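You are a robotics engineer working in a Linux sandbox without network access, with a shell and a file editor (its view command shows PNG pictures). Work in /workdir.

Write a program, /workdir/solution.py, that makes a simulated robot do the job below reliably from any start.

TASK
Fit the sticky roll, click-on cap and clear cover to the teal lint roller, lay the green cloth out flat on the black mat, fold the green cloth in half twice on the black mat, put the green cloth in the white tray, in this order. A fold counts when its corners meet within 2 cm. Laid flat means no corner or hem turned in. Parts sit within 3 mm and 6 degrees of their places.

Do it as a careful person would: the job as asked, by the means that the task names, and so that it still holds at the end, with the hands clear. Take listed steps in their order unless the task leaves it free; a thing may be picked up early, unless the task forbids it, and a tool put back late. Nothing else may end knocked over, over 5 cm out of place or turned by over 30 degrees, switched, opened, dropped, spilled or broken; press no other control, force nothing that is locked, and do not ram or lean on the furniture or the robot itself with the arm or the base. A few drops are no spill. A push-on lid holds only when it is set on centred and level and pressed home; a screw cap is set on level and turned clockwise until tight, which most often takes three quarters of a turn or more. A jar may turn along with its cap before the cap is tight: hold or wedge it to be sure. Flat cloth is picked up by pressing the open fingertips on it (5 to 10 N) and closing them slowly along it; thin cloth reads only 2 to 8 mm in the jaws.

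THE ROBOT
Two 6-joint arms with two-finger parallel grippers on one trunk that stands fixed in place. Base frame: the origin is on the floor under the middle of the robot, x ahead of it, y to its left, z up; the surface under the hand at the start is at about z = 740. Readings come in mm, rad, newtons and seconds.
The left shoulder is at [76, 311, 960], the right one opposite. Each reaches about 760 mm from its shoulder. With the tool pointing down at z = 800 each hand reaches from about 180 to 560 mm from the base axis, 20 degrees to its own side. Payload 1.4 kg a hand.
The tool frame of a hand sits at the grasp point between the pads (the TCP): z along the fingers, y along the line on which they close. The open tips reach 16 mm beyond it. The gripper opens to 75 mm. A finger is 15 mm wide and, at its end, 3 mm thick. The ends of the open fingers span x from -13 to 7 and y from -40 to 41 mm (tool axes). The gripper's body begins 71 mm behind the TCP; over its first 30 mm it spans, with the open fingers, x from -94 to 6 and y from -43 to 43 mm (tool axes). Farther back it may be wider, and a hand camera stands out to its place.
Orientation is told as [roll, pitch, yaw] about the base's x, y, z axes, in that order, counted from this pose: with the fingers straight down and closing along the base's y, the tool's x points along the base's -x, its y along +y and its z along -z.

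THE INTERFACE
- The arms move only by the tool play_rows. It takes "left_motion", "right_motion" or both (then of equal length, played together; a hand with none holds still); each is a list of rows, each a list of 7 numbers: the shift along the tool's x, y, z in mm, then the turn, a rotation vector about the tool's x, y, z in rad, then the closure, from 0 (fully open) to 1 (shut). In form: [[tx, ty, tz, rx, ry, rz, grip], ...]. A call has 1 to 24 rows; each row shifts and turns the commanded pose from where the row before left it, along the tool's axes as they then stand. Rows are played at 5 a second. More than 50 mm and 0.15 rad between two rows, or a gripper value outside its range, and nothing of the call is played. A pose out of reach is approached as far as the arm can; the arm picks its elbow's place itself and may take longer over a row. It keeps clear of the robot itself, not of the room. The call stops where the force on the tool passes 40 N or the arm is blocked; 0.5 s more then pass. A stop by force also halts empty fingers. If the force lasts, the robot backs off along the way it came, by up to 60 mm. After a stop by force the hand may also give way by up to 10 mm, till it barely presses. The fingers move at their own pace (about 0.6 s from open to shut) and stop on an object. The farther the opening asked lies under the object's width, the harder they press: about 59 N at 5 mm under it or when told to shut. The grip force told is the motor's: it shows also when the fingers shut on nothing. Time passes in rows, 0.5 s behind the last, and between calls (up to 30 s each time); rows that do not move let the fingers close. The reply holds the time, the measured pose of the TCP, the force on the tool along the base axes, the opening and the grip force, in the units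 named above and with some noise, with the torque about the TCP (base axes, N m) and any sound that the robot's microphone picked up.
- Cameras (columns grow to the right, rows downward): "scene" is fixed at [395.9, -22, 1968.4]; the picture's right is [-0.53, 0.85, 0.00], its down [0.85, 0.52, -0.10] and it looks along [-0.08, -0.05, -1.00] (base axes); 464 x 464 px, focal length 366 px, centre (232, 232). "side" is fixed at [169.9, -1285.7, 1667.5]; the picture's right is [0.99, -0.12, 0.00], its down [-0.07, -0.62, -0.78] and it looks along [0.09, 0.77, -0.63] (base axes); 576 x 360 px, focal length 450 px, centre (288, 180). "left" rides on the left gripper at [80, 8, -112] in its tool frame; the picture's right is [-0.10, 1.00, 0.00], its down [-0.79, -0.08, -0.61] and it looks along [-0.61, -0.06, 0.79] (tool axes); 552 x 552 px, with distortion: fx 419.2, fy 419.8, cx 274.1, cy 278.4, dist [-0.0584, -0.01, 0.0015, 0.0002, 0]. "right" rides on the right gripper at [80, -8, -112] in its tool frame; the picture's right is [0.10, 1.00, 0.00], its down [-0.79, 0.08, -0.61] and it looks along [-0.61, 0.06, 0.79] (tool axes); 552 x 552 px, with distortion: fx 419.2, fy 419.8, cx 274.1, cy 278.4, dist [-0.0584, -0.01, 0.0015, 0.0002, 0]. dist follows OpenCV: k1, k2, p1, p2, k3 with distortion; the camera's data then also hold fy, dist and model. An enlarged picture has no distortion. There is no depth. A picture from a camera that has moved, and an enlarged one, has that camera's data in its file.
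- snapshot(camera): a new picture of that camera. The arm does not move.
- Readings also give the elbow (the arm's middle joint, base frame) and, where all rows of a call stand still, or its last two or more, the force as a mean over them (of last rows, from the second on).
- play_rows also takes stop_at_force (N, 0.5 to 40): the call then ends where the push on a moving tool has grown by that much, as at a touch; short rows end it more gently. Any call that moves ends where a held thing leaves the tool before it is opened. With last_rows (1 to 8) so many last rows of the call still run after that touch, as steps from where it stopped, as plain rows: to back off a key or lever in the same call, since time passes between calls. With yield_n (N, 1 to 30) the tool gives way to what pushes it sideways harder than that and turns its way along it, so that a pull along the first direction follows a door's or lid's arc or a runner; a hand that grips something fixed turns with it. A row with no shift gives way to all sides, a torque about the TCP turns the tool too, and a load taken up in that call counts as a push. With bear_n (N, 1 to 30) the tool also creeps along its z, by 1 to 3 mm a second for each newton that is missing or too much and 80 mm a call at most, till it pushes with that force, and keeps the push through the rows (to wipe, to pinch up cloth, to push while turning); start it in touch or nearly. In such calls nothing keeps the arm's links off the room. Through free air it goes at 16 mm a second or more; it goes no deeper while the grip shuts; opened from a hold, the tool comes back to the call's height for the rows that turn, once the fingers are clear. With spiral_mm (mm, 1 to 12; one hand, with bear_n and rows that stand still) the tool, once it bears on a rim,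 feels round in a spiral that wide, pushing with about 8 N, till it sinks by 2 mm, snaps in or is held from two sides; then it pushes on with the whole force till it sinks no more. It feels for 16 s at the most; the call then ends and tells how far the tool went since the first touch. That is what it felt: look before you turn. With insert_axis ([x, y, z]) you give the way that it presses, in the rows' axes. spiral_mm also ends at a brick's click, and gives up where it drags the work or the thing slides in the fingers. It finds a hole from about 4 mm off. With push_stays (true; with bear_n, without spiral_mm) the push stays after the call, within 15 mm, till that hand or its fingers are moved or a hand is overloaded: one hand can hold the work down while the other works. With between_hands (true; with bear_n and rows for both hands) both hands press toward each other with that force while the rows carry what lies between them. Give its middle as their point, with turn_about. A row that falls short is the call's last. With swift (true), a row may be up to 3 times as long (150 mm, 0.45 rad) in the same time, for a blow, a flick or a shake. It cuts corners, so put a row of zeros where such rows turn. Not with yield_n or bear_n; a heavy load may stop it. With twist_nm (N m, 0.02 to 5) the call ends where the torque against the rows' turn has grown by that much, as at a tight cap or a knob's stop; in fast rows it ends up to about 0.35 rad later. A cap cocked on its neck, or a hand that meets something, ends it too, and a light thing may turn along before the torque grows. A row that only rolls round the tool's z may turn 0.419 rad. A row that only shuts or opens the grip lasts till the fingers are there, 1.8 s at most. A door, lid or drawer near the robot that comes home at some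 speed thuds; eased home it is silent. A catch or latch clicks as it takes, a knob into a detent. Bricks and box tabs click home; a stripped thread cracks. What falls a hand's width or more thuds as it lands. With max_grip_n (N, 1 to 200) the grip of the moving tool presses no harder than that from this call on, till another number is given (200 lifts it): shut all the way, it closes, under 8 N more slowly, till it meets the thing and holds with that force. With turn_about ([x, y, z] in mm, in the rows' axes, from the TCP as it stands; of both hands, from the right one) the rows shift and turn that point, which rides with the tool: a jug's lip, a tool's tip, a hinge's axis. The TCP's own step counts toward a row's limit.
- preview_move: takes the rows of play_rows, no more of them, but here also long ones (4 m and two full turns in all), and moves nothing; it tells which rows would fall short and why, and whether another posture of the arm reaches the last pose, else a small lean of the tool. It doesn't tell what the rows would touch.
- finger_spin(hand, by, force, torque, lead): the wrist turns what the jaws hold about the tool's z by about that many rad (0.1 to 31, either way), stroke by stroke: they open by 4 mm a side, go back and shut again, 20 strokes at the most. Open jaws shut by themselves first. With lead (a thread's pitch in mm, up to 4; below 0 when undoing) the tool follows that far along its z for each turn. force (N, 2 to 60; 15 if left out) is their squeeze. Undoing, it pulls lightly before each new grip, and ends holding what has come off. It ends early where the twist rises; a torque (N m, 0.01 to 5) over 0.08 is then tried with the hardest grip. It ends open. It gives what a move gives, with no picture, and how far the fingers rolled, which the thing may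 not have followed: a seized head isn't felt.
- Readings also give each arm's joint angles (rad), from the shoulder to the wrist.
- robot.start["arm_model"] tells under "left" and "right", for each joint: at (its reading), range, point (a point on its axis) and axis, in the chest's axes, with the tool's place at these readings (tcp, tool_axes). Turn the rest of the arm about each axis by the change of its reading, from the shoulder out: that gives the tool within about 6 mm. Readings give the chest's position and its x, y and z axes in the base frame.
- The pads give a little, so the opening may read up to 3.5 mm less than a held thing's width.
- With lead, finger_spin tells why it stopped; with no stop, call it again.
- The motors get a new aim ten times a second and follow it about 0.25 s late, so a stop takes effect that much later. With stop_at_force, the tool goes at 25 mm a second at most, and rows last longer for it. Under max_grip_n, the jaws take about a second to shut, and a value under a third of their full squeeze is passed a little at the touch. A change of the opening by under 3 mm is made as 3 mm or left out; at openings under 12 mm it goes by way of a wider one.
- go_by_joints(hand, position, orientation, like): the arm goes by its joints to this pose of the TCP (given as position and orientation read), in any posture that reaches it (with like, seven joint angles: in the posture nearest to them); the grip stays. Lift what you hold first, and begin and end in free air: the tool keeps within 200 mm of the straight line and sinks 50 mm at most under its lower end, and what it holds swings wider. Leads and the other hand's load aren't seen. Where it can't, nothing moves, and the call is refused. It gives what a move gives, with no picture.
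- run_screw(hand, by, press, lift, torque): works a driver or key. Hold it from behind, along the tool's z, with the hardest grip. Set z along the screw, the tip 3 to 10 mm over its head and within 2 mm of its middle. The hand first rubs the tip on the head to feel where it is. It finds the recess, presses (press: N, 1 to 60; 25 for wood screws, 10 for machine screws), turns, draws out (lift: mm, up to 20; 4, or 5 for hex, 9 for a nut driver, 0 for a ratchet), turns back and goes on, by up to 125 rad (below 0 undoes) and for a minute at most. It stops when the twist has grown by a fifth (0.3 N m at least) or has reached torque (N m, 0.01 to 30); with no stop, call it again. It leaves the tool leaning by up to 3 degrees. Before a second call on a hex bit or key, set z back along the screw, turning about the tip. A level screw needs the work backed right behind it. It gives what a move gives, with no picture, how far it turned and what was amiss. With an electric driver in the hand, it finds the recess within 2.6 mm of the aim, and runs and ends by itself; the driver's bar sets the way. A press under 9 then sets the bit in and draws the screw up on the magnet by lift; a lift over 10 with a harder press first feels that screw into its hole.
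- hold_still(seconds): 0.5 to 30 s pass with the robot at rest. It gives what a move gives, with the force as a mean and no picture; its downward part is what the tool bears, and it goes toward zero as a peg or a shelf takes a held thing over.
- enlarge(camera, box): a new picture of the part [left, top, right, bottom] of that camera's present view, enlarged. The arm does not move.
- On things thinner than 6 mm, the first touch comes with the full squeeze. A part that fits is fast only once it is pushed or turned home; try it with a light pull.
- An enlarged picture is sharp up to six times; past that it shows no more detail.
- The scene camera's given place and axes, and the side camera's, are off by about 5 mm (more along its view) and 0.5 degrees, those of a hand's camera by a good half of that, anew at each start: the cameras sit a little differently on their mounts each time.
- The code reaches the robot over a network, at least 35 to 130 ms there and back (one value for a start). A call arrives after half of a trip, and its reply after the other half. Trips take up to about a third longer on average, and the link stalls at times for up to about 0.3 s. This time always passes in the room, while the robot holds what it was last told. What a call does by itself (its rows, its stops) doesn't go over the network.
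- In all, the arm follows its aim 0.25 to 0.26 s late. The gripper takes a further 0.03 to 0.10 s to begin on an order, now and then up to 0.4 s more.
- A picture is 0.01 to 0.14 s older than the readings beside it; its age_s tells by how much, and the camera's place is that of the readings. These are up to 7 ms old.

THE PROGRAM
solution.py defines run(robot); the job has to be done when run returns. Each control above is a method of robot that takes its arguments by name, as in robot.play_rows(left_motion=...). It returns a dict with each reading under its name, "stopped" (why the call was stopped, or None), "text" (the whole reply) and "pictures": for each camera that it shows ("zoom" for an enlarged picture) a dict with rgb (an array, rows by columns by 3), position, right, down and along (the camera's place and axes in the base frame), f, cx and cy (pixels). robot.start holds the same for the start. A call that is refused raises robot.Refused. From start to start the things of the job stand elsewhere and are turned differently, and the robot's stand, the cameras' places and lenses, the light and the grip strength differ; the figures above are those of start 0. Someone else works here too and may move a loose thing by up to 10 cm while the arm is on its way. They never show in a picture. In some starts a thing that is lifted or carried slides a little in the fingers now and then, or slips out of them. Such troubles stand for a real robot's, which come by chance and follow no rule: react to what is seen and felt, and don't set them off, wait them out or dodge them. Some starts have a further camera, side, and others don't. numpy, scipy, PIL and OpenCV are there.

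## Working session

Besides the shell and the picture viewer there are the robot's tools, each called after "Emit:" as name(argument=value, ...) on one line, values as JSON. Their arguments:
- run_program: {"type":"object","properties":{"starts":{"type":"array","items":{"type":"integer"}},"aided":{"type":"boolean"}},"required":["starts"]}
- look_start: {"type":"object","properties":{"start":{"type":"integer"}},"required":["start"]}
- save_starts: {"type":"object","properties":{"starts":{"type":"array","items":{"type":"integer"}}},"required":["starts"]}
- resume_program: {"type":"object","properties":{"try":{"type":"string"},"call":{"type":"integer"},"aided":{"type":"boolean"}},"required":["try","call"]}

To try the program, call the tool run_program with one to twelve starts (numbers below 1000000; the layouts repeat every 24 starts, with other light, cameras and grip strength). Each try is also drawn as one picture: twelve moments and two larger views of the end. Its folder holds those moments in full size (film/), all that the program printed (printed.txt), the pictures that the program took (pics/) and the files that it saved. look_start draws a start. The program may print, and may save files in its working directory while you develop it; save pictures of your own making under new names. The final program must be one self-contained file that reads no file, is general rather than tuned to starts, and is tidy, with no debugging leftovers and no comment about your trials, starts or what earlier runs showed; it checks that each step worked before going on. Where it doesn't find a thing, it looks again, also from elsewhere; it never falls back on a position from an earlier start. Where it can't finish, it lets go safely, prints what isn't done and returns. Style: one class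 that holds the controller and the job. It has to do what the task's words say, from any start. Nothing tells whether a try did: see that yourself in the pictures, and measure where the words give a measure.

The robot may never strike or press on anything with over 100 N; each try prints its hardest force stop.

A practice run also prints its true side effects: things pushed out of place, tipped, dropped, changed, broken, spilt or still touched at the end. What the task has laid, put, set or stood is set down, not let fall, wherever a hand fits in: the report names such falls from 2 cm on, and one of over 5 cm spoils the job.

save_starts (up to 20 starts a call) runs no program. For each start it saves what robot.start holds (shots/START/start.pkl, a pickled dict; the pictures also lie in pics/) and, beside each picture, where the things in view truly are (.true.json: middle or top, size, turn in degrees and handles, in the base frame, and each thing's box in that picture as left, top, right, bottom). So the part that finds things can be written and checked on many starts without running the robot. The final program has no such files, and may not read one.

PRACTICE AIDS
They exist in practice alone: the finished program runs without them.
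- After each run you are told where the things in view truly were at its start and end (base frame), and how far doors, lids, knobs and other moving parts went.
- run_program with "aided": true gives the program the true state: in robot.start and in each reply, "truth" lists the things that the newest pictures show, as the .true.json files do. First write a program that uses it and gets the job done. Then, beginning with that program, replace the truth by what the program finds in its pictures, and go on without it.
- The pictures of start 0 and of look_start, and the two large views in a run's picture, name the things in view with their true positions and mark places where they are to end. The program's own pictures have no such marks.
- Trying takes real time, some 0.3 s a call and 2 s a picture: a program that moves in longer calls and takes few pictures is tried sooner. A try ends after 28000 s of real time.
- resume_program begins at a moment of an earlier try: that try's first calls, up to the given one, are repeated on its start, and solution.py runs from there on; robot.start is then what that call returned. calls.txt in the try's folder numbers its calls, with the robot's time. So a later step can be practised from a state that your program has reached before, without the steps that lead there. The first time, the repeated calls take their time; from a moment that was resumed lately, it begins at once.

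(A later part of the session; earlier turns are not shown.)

```bash
cd /workdir && cat src/c_ctrl.py
```

```text
class Job:
    """Drives the two arms, and does the job with them."""

    def __init__(self, robot):
        self.robot = robot
        self.reading = robot.start
        self.random = np.random.default_rng(0)
        self.lens = robot.start["pictures"]
        self.given_mount = {hand: np.linalg.inv(self.read_pose(hand)) @ camera_pose(self.lens[hand])
                            for hand in HANDS}
        self.joint_error = {hand: np.zeros(6) for hand in HANDS}
        self.base = {hand: np.eye(4) for hand in HANDS}
        self.camera_error = {camera: np.zeros(6) for camera in HANDS + ("scene",)}
        self.aim = {hand: self.read_joints(hand) for hand in HANDS}
        self.goal = dict(self.aim)
        self.heading = {hand: np.zeros(6) for hand in HANDS}
        self.grip = {hand: 0.0 for hand in HANDS}
        self.load = {hand: np.zeros((0, 4)) for hand in HANDS}
        self.cast = {camera: np.median(chroma(lens["rgb"]), axis=(0, 1)) for camera, lens in self.lens.items()}
        self.mat = None
        self.obstacles = {}
        self.places = {}
        self.fitted = []
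        self.held, self.hold = None, None
        self.tray = None
        self.view = None  # the last picture of the cloth
        self.tried = []  # where it was last held

    # ------------------------------------------------------------ readings

    def read_pose(self, hand):
        rotation = Rotation.from_euler("xyz", self.reading[hand + "_orientation"]).as_matrix()
        return make_pose(self.reading[hand + "_position"], rotation @ TOOL_DOWN)

    def read_joints(self, hand):
        return inverse(hand, self.read_pose(hand))

    def link_joints(self, hand, read):
        """Joint angles behind the gears, which sag and trail the motors' last movement."""
        return read + sag(hand, read) - MOTOR_PLAY * np.tanh((self.aim[hand] - read) / deg(0.1))

    def true_joints(self, hand):
        return self.link_joints(hand, self.read_joints(hand)) + self.joint_error[hand]

    def pose_at(self, hand, joints):
        return self.base[hand] @ forward(hand, joints)

    def joints_for(self, hand, poses):
        return inverse(hand, np.linalg.inv(self.base[hand]) @ poses)

    def pose(self, hand):
        return self.pose_at(hand, self.true_joints(hand))

    def goal_pose(self, hand):
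        return self.pose_at(hand, self.goal[hand])

    def width(self, hand):
        return self.reading[hand + "_gripper_width"]

    def force(self, hand):
        return np.array(self.reading.get(hand + "_mean force", self.reading[hand + "_force"]))

    # ------------------------------------------------------------ motion

    def play(self, aims, grips=None, **options):
        """Send the motors through the given joint aims. Returns why the robot stopped, or None."""
        paths = {hand: np.vstack([self.aim[hand], path]) for hand, path in aims.items()}
        sizes = [self.row_sizes(hand, path, 47.0, 0.14) for hand, path in paths.items()]
        cuts = np.ceil(np.max(sizes, axis=0) + 1e-6).astype(int)
        times = np.concatenate([[0.0]] + [i + np.arange(1, n + 1) / n for i, n in enumerate(cuts)])
        rows = {}
        for hand, path in paths.items():
            closure = np.append(self.grip[hand], np.broadcast_to((grips or {}).get(hand, self.grip[hand]), len(cuts)))
            paths[hand] = np.column_stack([np.interp(times, np.arange(len(path)), column)
                                           for column in np.column_stack([path, closure]).T])
            poses = forward(hand, paths[hand][:, :6])
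            steps = np.linalg.inv(poses[:-1]) @ poses[1:]
            rows[hand] = np.column_stack([steps[:, :3, 3], Rotation.from_matrix(steps[:, :3, :3]).as_rotvec(),
                                          paths[hand][1:, 6]])
        for chunk in np.array_split(np.arange(len(times) - 1), (len(times) + 22) // 24):
            motions = {hand + "_motion": rows[hand][chunk].tolist() for hand in rows}
            try:
                self.reading = self.robot.play_rows(**motions, **options)
            except self.robot.Refused as refusal:
                raise Trouble("a move was refused: %s" % refusal) from refusal
            for hand, path in paths.items():
                self.aim[hand], self.grip[hand] = path[chunk[-1] + 1, :6], float(path[chunk[-1] + 1, 6])
            stopped = self.reading["stopped"] or ("out of reach" in self.reading["text"] and "out of reach")
            if stopped:
                for hand in paths:
                    self.take_up(hand)
                return stopped
        return None

    @staticmethod
    def row_sizes(hand, path, shift, rotation):
        """The size of each step of a joint path, in units of the given shift or rotation."""
        poses = forward(hand, path)
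        steps = np.linalg.inv(poses[:-1]) @ poses[1:]
        return np.maximum(np.linalg.norm(steps[:, :3, 3], axis=1) / shift,
                          Rotation.from_matrix(steps[:, :3, :3]).magnitude() / rotation)

    def take_up(self, hand):
        """Aim the motors where the arm stands, so that the aim is known again."""
        aim = self.read_joints(hand)
        try:
            self.reading = self.robot.go_by_joints(hand=hand, position=list(self.reading[hand + "_position"]),
                                                   orientation=list(self.reading[hand + "_orientation"]))
        except self.robot.Refused:
            pass
        self.aim[hand], self.heading[hand] = aim, np.zeros(6)
        self.goal[hand] = self.true_joints(hand)

    def motor_aims(self, hand, path, push=None):
        """Aims that take the soft joints through true angles, pushing with a force at the TCP."""
        aims = path - self.joint_error[hand] - sag(hand, path)
        for aim, step in zip(aims, np.diff(np.vstack([self.goal[hand], path]), axis=0)):
            self.heading[hand] = np.clip(self.heading[hand] + step / deg(0.15), -1, 1)
            aim += (FRICTION_LAG + MOTOR_PLAY) * self.heading[hand]
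        self.goal[hand] = path[-1]
        if push is not None:
            aims += np.sum(jacobian(hand, path) * np.asarray(push)[..., None, :], axis=-1) / STIFFNESS
        return aims

    def follow(self, paths, speed=220.0, ease=2, grips=None, **options):
        """Move along joint paths with equally many points, easing in and out over some rows."""
        paths = {hand: np.vstack([self.goal[hand], path]) for hand, path in paths.items()}
        sizes = [self.row_sizes(hand, path, 0.2 * speed, min(0.13, speed / 900)) for hand, path in paths.items()]
        way = np.append(0.0, np.cumsum(np.max(sizes, axis=0) + 1e-6))
        count = int(np.ceil(way[-1])) + ease
        pace = np.minimum(np.minimum(np.arange(1, count + 1) / ease, np.arange(count, 0, -1) / (ease + 1)), 1.0)
        stations = np.cumsum(pace) / pace.sum() * way[-1]
        aims = {}
        for hand, path in paths.items():
            aims[hand] = self.motor_aims(hand, np.column_stack([np.interp(stations, way, c) for c in path.T]))
        return self.play(aims, grips, **options)

    def line_path(self, hand, poses, start=None, count=12):
        """Joint angles along straight lines through the given poses."""
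        corners = [self.goal_pose(hand) if start is None else start] + list(poses)
        fractions = np.linspace(0, 1, count + 1)[1:]
        return self.joints_for(hand, np.concatenate([blend(a, b, fractions) for a, b in zip(corners, corners[1:])]))

    def glide(self, hand, *poses, speed=120.0, **options):
        """Move one hand along straight lines."""
        path = self.line_path(hand, poses)
        if self.joint_room(path).min() < -0.06:
            raise Trouble("a place is out of reach")
        return self.follow({hand: path}, speed, **options)

    def step(self, hand, pose):
        """Move one hand a short way, in a single row."""
        return self.play({hand: self.motor_aims(hand, self.joints_for(hand, pose[None]))})

    def push_down(self, hand, forces):
        """Push down where the hand stands, with one force after the other."""
        path = np.tile(self.goal[hand], (len(forces), 1))
        return self.play({hand: self.motor_aims(hand, path, -np.outer(forces, UP))})

    def settle(self, hand, pose, tolerance):
        """Make up for what friction leaves the hand short of a pose."""
        for _ in range(3):
            miss = pose[:3, 3] - self.pose(hand)[:3, 3]
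            if not tolerance < np.linalg.norm(miss) < 8.0:
                return
            self.step(hand, shifted(self.goal_pose(hand), 0.8 * miss))

    def set_grip(self, hand, width, rows=3, **options):
        closures = np.linspace(self.grip[hand], 1.0 - width / OPENING, rows + 1)[1:]
        return self.play({hand: [self.aim[hand]] * rows}, {hand: closures}, **options)

    # ------------------------------------------------------------ planning

    @staticmethod
    def joint_room(joints):
        return np.minimum(joints - JOINT_LOW, JOINT_HIGH - joints).min(axis=-1)

    def spheres(self, hand, joints, width=None, load=None):
        width = self.width(hand) if width is None else width
        load = self.load[hand] if load is None else load
        centres, radii = arm_spheres(hand, joints, np.vstack([hand_spheres(width), load]))
        return transform(self.base[hand], centres), radii

    def clearance(self, hand, joints, ignore=(), width=None, load=None):
        """The least distance of arm, gripper and load from the room, for each set of joint angles."""
        centres, radii = self.spheres(hand, joints, width, load)
        x, y, z = np.moveaxis(centres, -1, 0)
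        gaps = [np.maximum(np.maximum(x - 165.0, z - 895.0), np.abs(y) - 440.0), np.hypot(x + 90.0, y) - 70.0]
        gaps.append(z - TABLE + 30.0 * (radii < 10.0) * ("table" in ignore))
        if self.mat is not None:
            beyond_mat = self.mat[0] + MAT_SIZE[0] / 2 + 25.0 + 0.6 * (z - TABLE) - x
            gaps.append(np.maximum(0.85 * beyond_mat, np.abs(y - self.mat[1]) - MAT_SIZE[1] / 2 + 20.0))
            gaps += [self.mat[0] + TABLE_HIGH[0] + 40.0 - x, self.mat[1] + TABLE_HIGH[1] + 40.0 - y]
        for name, columns in self.obstacles.items():
            for column_x, column_y, radius, top in () if name in ignore else columns:
                aside, above = np.hypot(x - column_x, y - column_y) - radius, z - top
                gaps.append(np.where((aside > 0) & (above > 0), np.hypot(aside, above), np.maximum(aside, above)))
        least = (np.min(gaps, axis=0) - radii).min(axis=-1)
        if "arm" in ignore:
            return least
        return np.minimum(least, self.arms_apart(hand, joints, self.goal[OTHER[hand]], width, load))

    def arms_apart(self, hand, joints, other_joints, width=None, load=None):
        centres, radii = self.spheres(hand, joints, width, load)
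        others, other_radii = self.spheres(OTHER[hand], other_joints, width)
        squares = (np.sum(centres ** 2, axis=-1)[..., None] + np.sum(others ** 2, axis=-1)[..., None, :]
                   - 2 * centres @ np.swapaxes(others, -1, -2))
        return np.min(np.sqrt(np.maximum(squares, 0)) - radii[:, None] - other_radii, axis=(-1, -2))

    def route(self, hand, goal, margin, ignore):
        """A short joint path to the goal that keeps clear of everything."""
        def between(a, b):
            return np.linspace(a, b, int(np.abs((b - a) * [6, 6, 5, 3, 2, 2]).max() * 6) + 3)

        start = self.goal[hand]
        ends = self.clearance(hand, np.array([start, goal]), ignore)

        def clear(a, b):
            path = between(a, b)
            near = [gap - 3.0 + 60.0 * np.abs(path - end).max(axis=1) for gap, end in zip(ends, (start, goal))]
            return np.all(self.clearance(hand, path, ignore) >= np.minimum(margin, np.min(near, axis=0)))

        def length(corners):
            return np.linalg.norm(np.diff(corners, axis=0) * [3, 3, 2, 1, 1, 0.7], axis=1).sum()

        def lifted(joints):
            pose = forward(hand, joints)
            rises = inverse(hand, shifted(pose, np.outer([0, 50, 110, 180], UP)))
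            drawn = joints + np.outer([0.2, 0.4, 0.6], [0, -1, 0, 0.4, 0, 0])
            jogs = joints + self.random.normal(size=(25, 6)) * [0.25, 0.35, 0.3, 0.4, 0.3, 0.5]
            stops = np.vstack([rises, drawn, jogs])
            return [joints] + [stop for stop in stops[1:] if self.joint_room(stop) > 0 and clear(joints, stop)]

        if clear(start, goal):
            return between(start, goal)
        for _ in range(4):
            ways = sorted(([start, a, b, goal] for b in lifted(goal) for a in lifted(start)[:12]), key=length)
            for corners in ways[:150]:
                if clear(corners[1], corners[2]):
                    return np.vstack([between(a, b) for a, b in zip(corners, corners[1:])])
        raise Trouble("no clear way for the %s arm" % hand)

    def travel(self, hand, pose, margin=25.0, ignore=(), speed=220.0):
        """Take a hand to a pose through free air."""
        stopped = self.follow({hand: self.route(hand, self.joints_for(hand, pose), margin, ignore)}, speed)
        if stopped:
            raise Trouble("the %s arm was stopped on its way: %s" % (hand, stopped))

    def travel_together(self, poses, margin=25.0):
        """Take the hands to their poses: both at once where they stay apart, else one after the other."""
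        if len(poses) == 2:
            paths = {hand: resampled(self.route(hand, self.joints_for(hand, pose), margin, ("arm",)), 50)
                     for hand, pose in poses.items()}
            apart = self.arms_apart("left", paths["left"], paths["right"])
            if apart.min() > min(margin + 15.0, apart[0] - 2.0, apart[-1] - 2.0):
                if self.follow(paths):
                    raise Trouble("the arms were stopped on their way")
                return
        for hand, pose in poses.items():
            self.travel(hand, pose, margin)

    @staticmethod
    def park_pose(hand):
        yaw = SIDE[hand] * deg(80)
        return tool_pose(arm_base(hand) + turn(2, yaw) @ [270.0, 0.0, 75.0], yaw, deg(25))

    def park(self, *hands):
        """Take the arms out of the scene camera's view of the table."""
        self.travel_together({hand: self.park_pose(hand) for hand in hands or HANDS
                              if np.abs(self.goal[hand] - self.joints_for(hand, self.park_pose(hand))).max() > 0.1})

    # ------------------------------------------------------------ cameras

    def placed(self, view):
        """The view with its camera's true pose, as far as the errors of arm and mount are known."""
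        camera = view["camera"]
        correction = small_pose(self.camera_error[camera])
        if camera == "scene":
            return dict(view, pose=view["given"] @ correction)
        tool = self.pose_at(camera, view["joints"] + self.joint_error[camera])
        mount = self.given_mount[camera] @ correction
        return dict(view, tool=tool, mount=mount, pose=tool @ mount)

    def plain_view(self, camera):
        """The geometry of a camera's whole picture, without taking one."""
        lens = self.lens[camera]
        view = dict(camera=camera, rgb=lens["rgb"], f=lens["f"], centre=np.array([lens["cx"], lens["cy"]]),
                    given=camera_pose(lens), cast=self.cast[camera])
        if camera in HANDS:
            view["joints"] = self.link_joints(camera, self.read_joints(camera))
        return self.placed(view)

    def look(self, camera, points=None):
        """A new picture without distortion, enlarged to the given points if there are any."""
        view = self.plain_view(camera)
        size = view["rgb"].shape[0]
        corner, side = np.zeros(2), size
        if points is not None:
            pixels = np.clip(project(view, points), 0, size)
            side = np.clip(np.ptp(pixels, axis=0).max(), size / 6, size)
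            corner = np.clip((pixels.min(axis=0) + pixels.max(axis=0) - side) / 2, 0, size - side)
        box = [int(value) for value in np.append(corner, corner + side)]
        picture = self.robot.enlarge(camera=camera, box=box)["pictures"]["zoom"]
        view.update(rgb=picture["rgb"], f=picture["f"], centre=np.array([picture["cx"], picture["cy"]]))
        if camera in HANDS:
            read = inverse(camera, camera_pose(picture) @ np.linalg.inv(self.given_mount[camera]))
            view["joints"] = self.link_joints(camera, read)
        view = self.placed(view)
        view["mask"] = self.covered(view)
        return view

    def covered(self, view):
        """The pixels in which the robot may hide the table."""
        mask = np.zeros(view["rgb"].shape[:2], np.uint8)
        for hand in HANDS:
            if hand == view["camera"]:
                mask |= gripper_mask(view, self.width(hand))
                continue
            centres, radii = self.spheres(hand, self.true_joints(hand), load=np.zeros((0, 4)))
            depths = (centres - view["pose"][:3, 3]) @ view["pose"][:3, 2]
            for pixel, radius, depth in zip(project(view, centres), radii, depths):
                if depth > 60.0:
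                    cv2.circle(mask, tuple(pixel.astype(int).tolist()), int(view["f"] * (radius + 8) / depth), 1, -1)
        return mask

    # ------------------------------------------------------------ calibration

    def find_mat(self, view):
        """Place and turn (x, y, yaw) of the large dark rectangle on the table, or None."""
        low, step = np.array([150.0, -750.0]), 3.0
        grey = cv2.GaussianBlur(plan_image(view, low, (950, 750), TABLE, step).max(axis=2), (5, 5), 0)
        best = None
        for level in np.percentile(grey[grey > 0], np.arange(10, 55, 5)):
            dark = cv2.morphologyEx(((grey > 0) & (grey < level)).astype(np.uint8), cv2.MORPH_OPEN, np.ones((9, 9)))
            for patch in blobs(dark, 0.6 * MAT_SIZE.prod() / step ** 2):
                corners = cv2.boxPoints(cv2.minAreaRect(np.argwhere(patch).astype(np.float32))) * step + low
                sides = sorted(np.diff(corners[:3], axis=0), key=np.linalg.norm)
                misfit = np.abs(np.linalg.norm(sides, axis=1) - MAT_SIZE).sum()
                if misfit < 60.0 and (best is None or misfit < best[0]):
                    best = misfit, np.append(corners.mean(axis=0), np.arctan(sides[0][1] / (sides[0][0] + 1e-9)))
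        return None if best is None else best[1]

    def calibration_poses(self, hand, count):
        """Widely differing postures in which the hand's camera sees a corner of the mat."""
        view = self.plain_view(hand)
        mask, outline = gripper_mask(view, OPENING), mat_outline(self.mat)[0]
        tries = 2500
        targets = outline[40 * self.random.integers(4, size=tries)] + self.random.normal(size=(tries, 3)) * [50, 50, 0]
        turned = tool_pose(np.zeros(3), *deg(self.random.uniform([-110, -25, -22], [110, 45, 22], (tries, 3))).T)
        cameras = turned @ view["mount"]
        sight = unit(cameras[:, :3, 2] - 0.2 * cameras[:, :3, 1])
        poses = shifted(turned, targets - sight * self.random.uniform(200, 480, (tries, 1)) - cameras[:, :3, 3])
        joints = inverse(hand, poses)
        outside = np.linalg.norm(poses[:, :2, 3] - arm_base(hand)[:2], axis=1) > 170.0
        joints = joints[(self.joint_room(joints) > 0.12) & (sight[:, 2] < -0.45) & outside]
        joints = joints[self.clearance(hand, joints) > 55.0]
        seen = [in_sight(mask, project(view, outline, pose @ view["mount"]), 30).reshape(4, -1).sum(axis=1)
                for pose in forward(hand, joints)]
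        joints = joints[np.sort(seen, axis=1)[:, -2] >= 7]
        chosen, scale = [joints[0]], [1.5, 1.5, 1.5, 1.0, 1.5, 0.6]
        while len(chosen) < count:
            apart = np.linalg.norm((joints[:, None] - np.array(chosen)) * scale, axis=-1).min(axis=1)
            chosen.append(joints[apart.argmax()])
        tour = [self.goal[hand]]
        while chosen:
            tour.append(chosen.pop(int(np.linalg.norm(np.array(chosen) - tour[-1], axis=1).argmin())))
        return forward(hand, np.array(tour[1:]))

    def fit_calibration(self, views):
        """Fit the errors of arms and cameras, and the mat's place, to the edges of mat and fingers.

        Returns for each view the share of its edge points that fit.
        """
        arm_spread = np.concatenate([deg([0.8, 0.4, 0.4, 3, 3, 4]), [8, 3, 3], deg([0.3, 0.4, 0.01]),
                                     [2.5, 2.5, 2.5], deg([0.3, 0.3, 0.3])])
        arm_usual = np.zeros(18)
        arm_usual[[8, 10]] = -2.5, deg(-0.9)
        spread = np.concatenate([arm_spread, arm_spread, [4, 4, 8], deg([0.4, 0.4, 0.4]), [30, 30, 0.05]])
        usual = np.concatenate([arm_usual, arm_usual, np.zeros(6), self.mat])
        own = [[i for i, view in enumerate(views) if view["camera"] == hand] for hand in HANDS]
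        greys = [brightness(view) for view in views]
        finger_greys = [np.mean([greys[i] for i in indices], axis=0) for indices in own]
        greys = [np.where(view["mask"] > 0, np.nan, grey) for view, grey in zip(views, greys)]
        fingers = finger_outline(OPENING)

        def adopt(scaled):
            values = usual + scaled * spread
            for hand, errors in zip(HANDS, values[:36].reshape(2, 3, 6)):
                self.joint_error[hand], self.camera_error[hand] = errors[0], errors[2]
                self.base[hand] = base_error(hand, errors[1])
            self.camera_error["scene"], self.mat = values[36:42], values[42:]
            placed, outline = [self.placed(view) for view in views], mat_outline(self.mat)
            mounted = [dict(placed[indices[0]], pose=placed[indices[0]]["mount"]) for indices in own]
            return [(view, outline) for view in placed] + [(view, fingers) for view in mounted]

        def misfits(scaled):
            return [np.sum((project(view, outline[0][found]) - places[found]) * normals[found], axis=1)
                    for (view, outline), (places, normals, found) in zip(adopt(scaled), edges)]

        scaled = np.zeros(len(spread))
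        for reach, noise in ((70, 12.0), (30, 5.0), (12, 2.0), (6, 1.5)):
            edges = []
            for index, ((view, outline), grey) in enumerate(zip(adopt(scaled), greys + finger_greys)):
                pixels, normals = outward_normals(view, *outline)
                limits = (reach, 0.25) if index < len(views) else (min(reach, 14), 0.15, 0.8)
                places, found = rising_edges(grey, pixels, normals, *limits)
                edges.append((places, normals, found))
            scaled = robust_fit(lambda x: np.concatenate(misfits(x)) / noise, scaled)
        shares = [np.mean(np.abs(misfit) < 2.5) if len(misfit) > 8 else 0.0 for misfit in misfits(scaled)]
        self.goal = {hand: self.true_joints(hand) for hand in HANDS}
        return shares

    def calibrate(self):
        """Learn where hands and cameras truly are, from pictures of the mat's edges."""
        views = [self.look("scene", mat_outline(self.mat)[0] * [1.05, 1.05, 1])]
        for _ in range(3):
            for hand in HANDS:
                for pose in self.calibration_poses(hand, 12):
                    self.travel(hand, pose, margin=45.0)
                    views.append(self.look(hand))
                self.park(hand)
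            if np.median(self.fit_calibration(views)) > 0.75:
                return views
        raise Trouble("the cameras could not be calibrated")
```

```bash
cd /workdir && cat src/d_roller.py
```

```text
    # ------------------------------------------------------------ finding the parts

    def group(self, name):
        """A part with whatever is fitted to it, as [(name, height)]."""
        return [(name, 0.0)] + [(part, SEATS[part]) for part in self.fitted if name == "roller"]

    def note(self, name, place):
        """Remember where a part stands, and keep clear of it."""
        self.places[name] = place
        self.obstacles[name] = [(place[0], place[1], radius, TABLE + foot + top) for part, foot in self.group(name)
                                for (radius, top, _), above in zip(PROFILES[part], PROFILES[part][1:])
                                if above[0] < radius]

    def forget(self, name):
        self.places.pop(name, None)
        self.obstacles.pop(name, None)

    def measure(self, view, name, place, reach, bare=False):
        """The place of an upright part near a given one, and the share of its outline that is seen there.

        Of a `bare` roller only its own edges count, as the parts on it have some play.
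        """
        group = self.group(name)[:1 if bare else None]
        blockers = [(part, standing(spot, height)) for other, spot in dict(self.places, **{name: place}).items()
                    for part, height in self.group(other) if (part, height) not in group]
        if self.held:
            blockers.append((self.held, self.held_pose()))
        spread = np.array([5, 5, 0.7 if view["camera"] == "scene" else 2.5, 0.004, 0.004, 0, 0])
        steps, top = np.arange(-reach, reach + 1.0, 1.5), 0.9 * part_height(name)
        pose, share = fit_body(view, group, standing(on_table(place)), spread, [(0, steps), (1, steps)], top, blockers)
        return pose[:3, 3] + top * (pose[:3, 2] - UP), share

    def find(self, view, name, low, high):
        """Look for an upright part in a region of the table, and note it if it is there."""
        for spot in spot_standing(view, name, low, high):
            place, share = self.measure(view, name, spot, 6.0)
            if 0.3 < share < 0.65:
                closer = self.look(view["camera"], around(place, 50.0, 0.0, part_height(name)))
                place, share = self.measure(closer, name, place, 3.0)
            if share > 0.5:
                self.note(name, place)
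                return True
        return False

    def watch(self, hand, target):
        """Take a hand to where its camera sees a point from above; returns whether there is such a place."""
        mount = self.given_mount[hand]
        yaws, tilts, distances = np.meshgrid(deg(np.arange(-40, 41, 20)), deg([-15, 0, 15, 30]), [330, 400, 470])
        turned = tool_pose(np.zeros(3), bearing(hand, target) + yaws.ravel(), tilts.ravel())
        cameras = turned @ mount
        sight = unit(cameras[:, :3, 2] - 0.3 * cameras[:, :3, 1])
        poses = shifted(turned, target - sight * distances.reshape(-1, 1) - cameras[:, :3, 3])
        joints = self.joints_for(hand, poses)
        usable = (self.joint_room(joints) > 0.08) & (self.clearance(hand, joints) > 30.0) & (poses[:, 2, 3] > TABLE + 215)
        if usable.any():
            self.travel(hand, poses[np.where(usable, np.abs(yaws + tilts).ravel(), np.inf).argmin()])
        return usable.any()

    def survey(self):
        """Find the parts that stand on the table, and the cloth. Returns the names of missing parts."""
        self.park()
        missing = [name for name in PROFILES if name not in self.fitted and name != self.held]
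        middle, low, high = self.mat[:2], self.mat[:2] + TABLE_LOW, self.mat[:2] + TABLE_HIGH
        for index, offset in enumerate(([90, 480], [0, 0], [90, -330])):
            if missing or index == 0:
                view = self.look("scene", around(middle + offset, 310.0, 0.0, 100.0))
                if index == 0:
                    self.note_cloth(view)
                missing = [name for name in missing if not self.find(view, name, low, high)]
        guesses = [self.places[name][:2] for name in missing if name in self.places]
        for target in guesses + [middle + offset for offset in ([150, 350], [100, 560], [-60, 700], [50, 100])]:
            if missing and self.watch("left", np.append(target, TABLE + 40.0)):
                view = self.look("left")
                missing = [name for name in missing if not self.find(view, name, target - 220.0, target + 220.0)]
        for name in missing:
            self.forget(name)
        return missing

    # ------------------------------------------------------------ handling the parts

    def held_pose(self):
        return self.pose("left") @ np.linalg.inv(self.hold)

    @staticmethod
    def jaw_width(name):
        return min(OPENING, GRIPS[name][0] + 26.0)

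    def ways(self, name, place, holds, stages=((0.0, 0.0), (30.0, 0.0)), ignore=()):
        """For each hold the best yaw, and its merit, to take a part through stages (height, twist) over a place.

        The hand comes to and leaves the first stage along its fingers. A merit of zero is no way.
        """
        swings = deg(np.arange(-75, 76, 15))
        yaws = bearing("left", place) + swings
        poses = [standing(place, height, yaws + twist)[:, None] @ holds for height, twist in stages]
        joints = self.joints_for("left", np.array(poses + [backed(poses[0], way) for way in (30.0, 60.0, 90.0)]))
        room = self.joint_room(joints).min(axis=0)
        gap = self.clearance("left", joints, (name, "table", "arm") + ignore, self.jaw_width(name), np.zeros((0, 4)))
        gap = gap.min(axis=0)
        merit = np.minimum(gap, 20.0) / 20.0 + np.minimum(room, 0.25) / 0.25 + 1.0 - np.abs(swings)[:, None] / 2.0
        merit *= (gap > 6.0) & (room > 0.04)
        return yaws[merit.argmax(axis=0)], merit.max(axis=0)

    def take(self, name, hold, yaw):
        """Pick up an upright part."""
        self.set_grip("left", self.jaw_width(name), rows=2, max_grip_n=200)
        place = self.places[name]
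        self.travel("left", backed(standing(place, 0.0, yaw) @ hold, 90.0), margin=20.0)
        place, share = self.measure(self.look("left", around(place, 60.0, 0.0, part_height(name))), name, place, 12.0)
        if share < 0.4:
            raise Trouble("the %s is no longer where it was" % name)
        grasp = standing(place, 0.0, yaw) @ hold
        if self.glide("left", backed(grasp, 45.0), grasp, speed=90.0):
            raise Trouble("the hand met something on its way to the %s" % name)
        self.settle("left", grasp, 1.5 if name == "cap" else 3.0)
        self.set_grip("left", 0.0, rows=1, max_grip_n=GENTLE_GRIP)
        self.set_grip("left", 0.0, rows=2)
        if abs(self.width("left") + 1.0 - GRIPS[name][0]) > 4.0:
            raise Trouble("the fingers missed the %s" % name)
        tool = self.pose("left")
        ahead = unit(np.cross(tool[:3, 1], UP))
        away = tool[:3, 3] - place
        self.adopt_hold(name, tool_pose([away @ ahead, 0.0, away[2]], 0.0, np.arctan2(tool[:3, 2] @ ahead, -tool[2, 2])))
        self.forget(name)
        self.glide("left", shifted(self.goal_pose("left"), 30.0 * UP), speed=90.0)
        self.check_held()

    def adopt_hold(self, name, hold):
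        self.held, self.hold = name, hold
        spheres = part_spheres(name)
        self.load["left"] = np.column_stack([transform(np.linalg.inv(hold), spheres[:, :3]), spheres[:, 3]])

    def check_held(self):
        if self.width("left") < 5.0:
            name, self.held, self.load["left"] = self.held, None, np.zeros((0, 4))
            raise Trouble("the %s slipped out of the fingers" % name)

    def inspect_held(self, view):
        """See how the part sits in the fingers."""
        self.check_held()
        name, guess = self.held, view["tool"] @ np.linalg.inv(self.hold)
        spread = np.array([1.2, 0.5, 1.2, 0.008, 0.03 if name == "cap" else 0.012, 0.0, 0.012 * (name in ("roll", "cover"))])
        slides = [(0, np.arange(-9, 10, 1.5)), (2, np.arange(-24, 7, 1.5)), (4, deg(np.arange(-16, 17, 2)))]
        (pose, share), (slid, slid_share) = (fit_body(dict(view, mask=0 * view["mask"]), [(name, 0.0)], guess, spread, search,
                                                      self.hold[2, 3]) for search in ((), slides))
        if max(share, slid_share) > 0.35:
            self.adopt_hold(name, np.linalg.inv(slid if slid_share > share + 0.12 else pose) @ view["tool"])

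    def let_go(self):
        """Open the fingers and draw them back from the part."""
        width = self.jaw_width(self.held) if self.held else OPENING
        self.set_grip("left", self.width("left") + 4.0, rows=2, max_grip_n=200)
        self.set_grip("left", width, rows=2)
        self.held, self.load["left"] = None, np.zeros((0, 4))
        self.glide("left", backed(self.goal_pose("left"), 80.0), speed=100.0)

    def set_down(self, spots):
        """Stand the held part at the first of these places that the hand can reach."""
        name = self.held
        for spot in spots:
            (yaw,), (merit,) = self.ways(name, spot, self.hold[None])
            if merit > 0:
                self.travel("left", standing(spot, 30.0, yaw) @ self.hold, margin=20.0)
                self.inspect_held(self.look("left"))
                self.glide("left", *[standing(spot, height, yaw) @ self.hold for height in (15.0, -3.0)], speed=50.0)
                self.check_held()
                self.note(name, on_table(self.held_pose()[:3, 3]))
                self.let_go()
                return
        raise Trouble("there is no room to set the %s down" % name)

    def spots(self, name):
        """Free places for a part, best first: well off the mat for the roller, on the mat for the others."""
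        grid = np.mgrid[-180:300:20, -100:790:20].reshape(2, -1).T
        places = on_table(self.mat[:2] + grid)
        merit = self.spot_merit(name, places)
        return places[np.argsort(-merit)[:min(40, np.sum(merit > 0))]]

    def spot_merit(self, name, places):
        columns = np.array([column for other, columns in self.obstacles.items() if other != name for column in columns])
        gap = np.min(np.linalg.norm(places[:, None, :2] - columns[:, :2], axis=2) - columns[:, 2], axis=1)
        reach = np.linalg.norm((places - arm_base("left"))[:, :2], axis=1)
        off_mat = places[:, 1] - self.mat[1] - MAT_SIZE[1] / 2
        scene = self.plain_view("scene")
        seen = in_sight(np.zeros(scene["rgb"].shape[:2]), project(scene, places + 190.0 * UP))
        merit = 300.0 + np.minimum(gap, 140.0) - np.abs(reach - 435.0) + 25.0 * seen - 0.05 * np.abs(off_mat)
        return merit * (gap > 65.0) * (np.abs(reach - 440.0) < 80.0) * (off_mat > 220.0 if name == "roller" else off_mat < 0.0)

    def move(self, name, depth=0):
        """Carry a part to a free place, or else one that is in its way."""
        holds, place = nominal_holds(name), self.places[name]
        others = [other for other in self.places if other != name and len(self.group(other)) == 1]
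        for ignore in [(), ("cloth",)] + [("cloth", other) for other in others] + [("cloth", *others)]:
            yaws, merits = self.ways(name, place, holds, ignore=ignore)
            if merits.max() > 0 and len(ignore) < 2:
                best = np.argmax((merits - 0.05 * np.abs(np.arange(len(holds)) - 3)) * (merits > 0))
                self.take(name, holds[best], yaws[best])
                return self.set_down(self.spots(name))
            if merits.max() > 0 and depth < 2:
                return self.move(min(ignore[1:], key=lambda other: np.linalg.norm(self.places[other] - place)), depth + 1)
        raise Trouble("the %s is out of reach" % name)

    # ------------------------------------------------------------ the lint roller

    @staticmethod
    def descent(name):
        """Heights and twists by which a part goes on: fine steps down to its entry, then long ones."""
        heights = np.arange(206.0, max(SEATS[name], 161.0), -3.5)
        rest = heights[-1] - SEATS[name]
        heights = np.append(heights, np.linspace(heights[-1], SEATS[name] - 1.5, int(rest / 22) + 2)[1:])
        return list(zip(heights, deg(2.0) * (np.arange(len(heights)) - 8)))

    def sight(self, yaw):
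        """Hold the part where the roller's top shows beside or under it, and measure both in one picture."""
        place, small = self.places["roller"], self.held == "cap"
        offsets = [[-10.0, 0.0, 235.0]] if small else [[-45.0, side, 206.0] for side in (70.0, -70.0)]
        poses = np.array([standing(place + turn(2, yaw) @ offset, 0.0, yaw) @ self.hold for offset in offsets])
        joints = self.joints_for("left", poses)
        merits = np.minimum(self.clearance("left", joints), 30.0) / 300.0 + self.joint_room(joints)
        self.travel("left", poses[merits.argmax()], margin=20.0)
        view = self.look("left", np.vstack([around(place, 30.0, 50.0, 190.0),
                                            around(self.held_pose()[:3, 3], 30.0, 200.0, 240.0 + part_height(self.held))]))
        self.inspect_held(view)
        place, share = self.measure(view, "roller", place, 12.0, bare=small)
        if share < 0.4:
            raise Trouble("the roller is no longer where it was")
        self.note("roller", place)

    def lower_on(self, yaw):
        """Twist the held part down onto the roller; returns whether it got to its seat.

        The twist keeps every joint moving one way, so that friction leaves a steady error to steer against.
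        """
        stages = [standing(self.places["roller"], height, yaw + twist) for height, twist in self.descent(self.held)]
        self.glide("left", shifted(stages[0], 6.0 * UP) @ self.hold, speed=100.0)
        bias = np.zeros(3)
        for stage in stages:
            stopped = self.step("left", shifted(stage @ self.hold, bias))
            self.check_held()
            miss = self.held_pose()[:3, 3] - stage[:3, 3]
            if stopped or miss[2] > 6.0:
                self.glide("left", stages[0] @ self.hold, speed=60.0)
                return False
            bias[:2] -= 0.6 * np.clip(miss[:2], -2.5, 2.5)
        return True

    def press_home(self, forces):
        """Push the held part down, harder each time, till it is heard to snap."""
        self.set_grip("left", 0.0, rows=2, max_grip_n=FIRM_GRIP)
        self.goal["left"], pushing, snapped = self.true_joints("left"), 0.0, False
        for force in forces:
            stopped = self.push_down("left", np.linspace(pushing, force, 3)[1:])
            pushing, snapped = 0.0 if stopped else force, "heard" in self.reading["text"]
            if stopped or snapped:
                break
        self.push_down("left", np.linspace(pushing, 0.0, 4)[1:])
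        return snapped

    def height_on_roller(self, name):
        """How far above its seat the hand's camera sees a part on the roller, or None if it isn't there."""
        view = self.look("left", around(self.places["roller"], 45.0, 0.0, 230.0))
        under = self.group("roller")
        self.fitted.append(name)
        place = self.measure(view, "roller", self.places["roller"], 6.0)[0]
        self.fitted.pop()
        pose, share = fit_body(view, [(name, 0.0)], standing(place, SEATS[name]), np.array([0.7, 0.7, 3, 0.01, 0.01, 0, 0]),
                               [(2, np.arange(-2.0, 112.0))], blockers=[(part, standing(place, height)) for part, height in under])
        return pose[2, 3] - place[2] - SEATS[name] if share > 0.4 else None

    def fit(self, name):
        """Take a part and fit it to the roller, or first bring it to where that can be done."""
        holds, stages = nominal_holds(name)[:9], self.descent(name)
        yaws, merits = self.ways(name, self.places["roller"], holds, [stages[-1], stages[0]], ("roller",))
        pick_yaws, pick_merits = self.ways(name, self.places[name], holds)
        total = (merits + pick_merits - 0.08 * np.abs(np.arange(len(holds)) - 3)) * (merits * pick_merits > 0)
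        if merits.max() == 0:
            raise Trouble("the roller is out of reach")
        if total.max() == 0:
            return self.move(name)
        best = total.argmax()
        self.take(name, holds[best], pick_yaws[best])
        for _ in range(4):
            self.sight(yaws[best])
            (yaw,), (merit,) = self.ways(name, self.places["roller"], self.hold[None], [stages[-1], stages[0]], ("roller",))
            if merit == 0:
                raise Trouble("the %s has turned too far in the fingers" % name)
            if self.lower_on(yaw):
                break
        else:
            raise Trouble("the %s would not go on" % name)
        snapped = self.press_home([9.0, 14.0, 19.0, 24.0, 30.0] if name == "cap" else [5.0])
        self.let_go()
        rise = self.height_on_roller(name)
        if not snapped and (rise is None or rise > 2.5):
            raise Trouble("the %s is not on its seat" % name)
        self.fitted.append(name)
        self.note("roller", self.places["roller"])

    def withdraw(self):
        """After trouble, draw the left hand back from whatever it is at."""
        if self.held and self.width("left") > 5.0:
            return
        self.held = None
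        self.load["left"] = np.zeros((0, 4))
        if self.clearance("left", self.goal["left"]) < 10.0:
            self.let_go()

    def assemble(self):
        """Fit roll, cap and cover to the roller, in this order."""
        for _ in range(16):
            todo = [name for name in SEATS if name not in self.fitted]
            if not todo:
                return
            try:
                missing = self.survey()
                if self.held:
                    self.set_down(self.spots(self.held))
                elif missing:
                    raise Trouble("the %s is not to be seen" % missing[0])
                elif not self.fitted and self.spot_merit("roller", self.places["roller"][None])[0] == 0:
                    self.move("roller")
                else:
                    self.fit(todo[0])
            except Trouble as trouble:
                print("Trouble:", trouble)
                self.withdraw()
        raise Trouble("the lint roller could not be put together")

    def note_cloth(self, view):
        """Keep clear of the cloth, which may be heaped up toward its middle."""
        low, step = self.mat[:2] + TABLE_LOW, 5.0
        plan = plan_image(view, low, self.mat[:2] + TABLE_HIGH, TABLE + 10.0, step)
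        patches = blobs(tinted(plan, view["cast"], "cloth"), 100)
        if patches:
            inward = step * ndimage.distance_transform_edt(np.any(patches, axis=0))[::5, ::5]
            self.obstacles["cloth"] = [(*(low + 5 * step * index), 15.0, TABLE + min(20.0 + 1.2 * inward[tuple(index)], 70.0))
                                       for index in np.argwhere(inward > 0)]

    def prepare(self):
        """Find the mat and calibrate arms and cameras."""
        self.obstacles = {"unseen": [(550.0, 0.0, 900.0, TABLE + 195.0)]}
        for hand in HANDS:
            self.take_up(hand)
        self.park()
        self.mat = self.find_mat(self.look("scene"))
        if self.mat is None:
            raise Trouble("the mat is not to be seen")
        if not self.survey():
            del self.obstacles["unseen"]
        self.calibrate()
        self.obstacles.pop("unseen", None)
```

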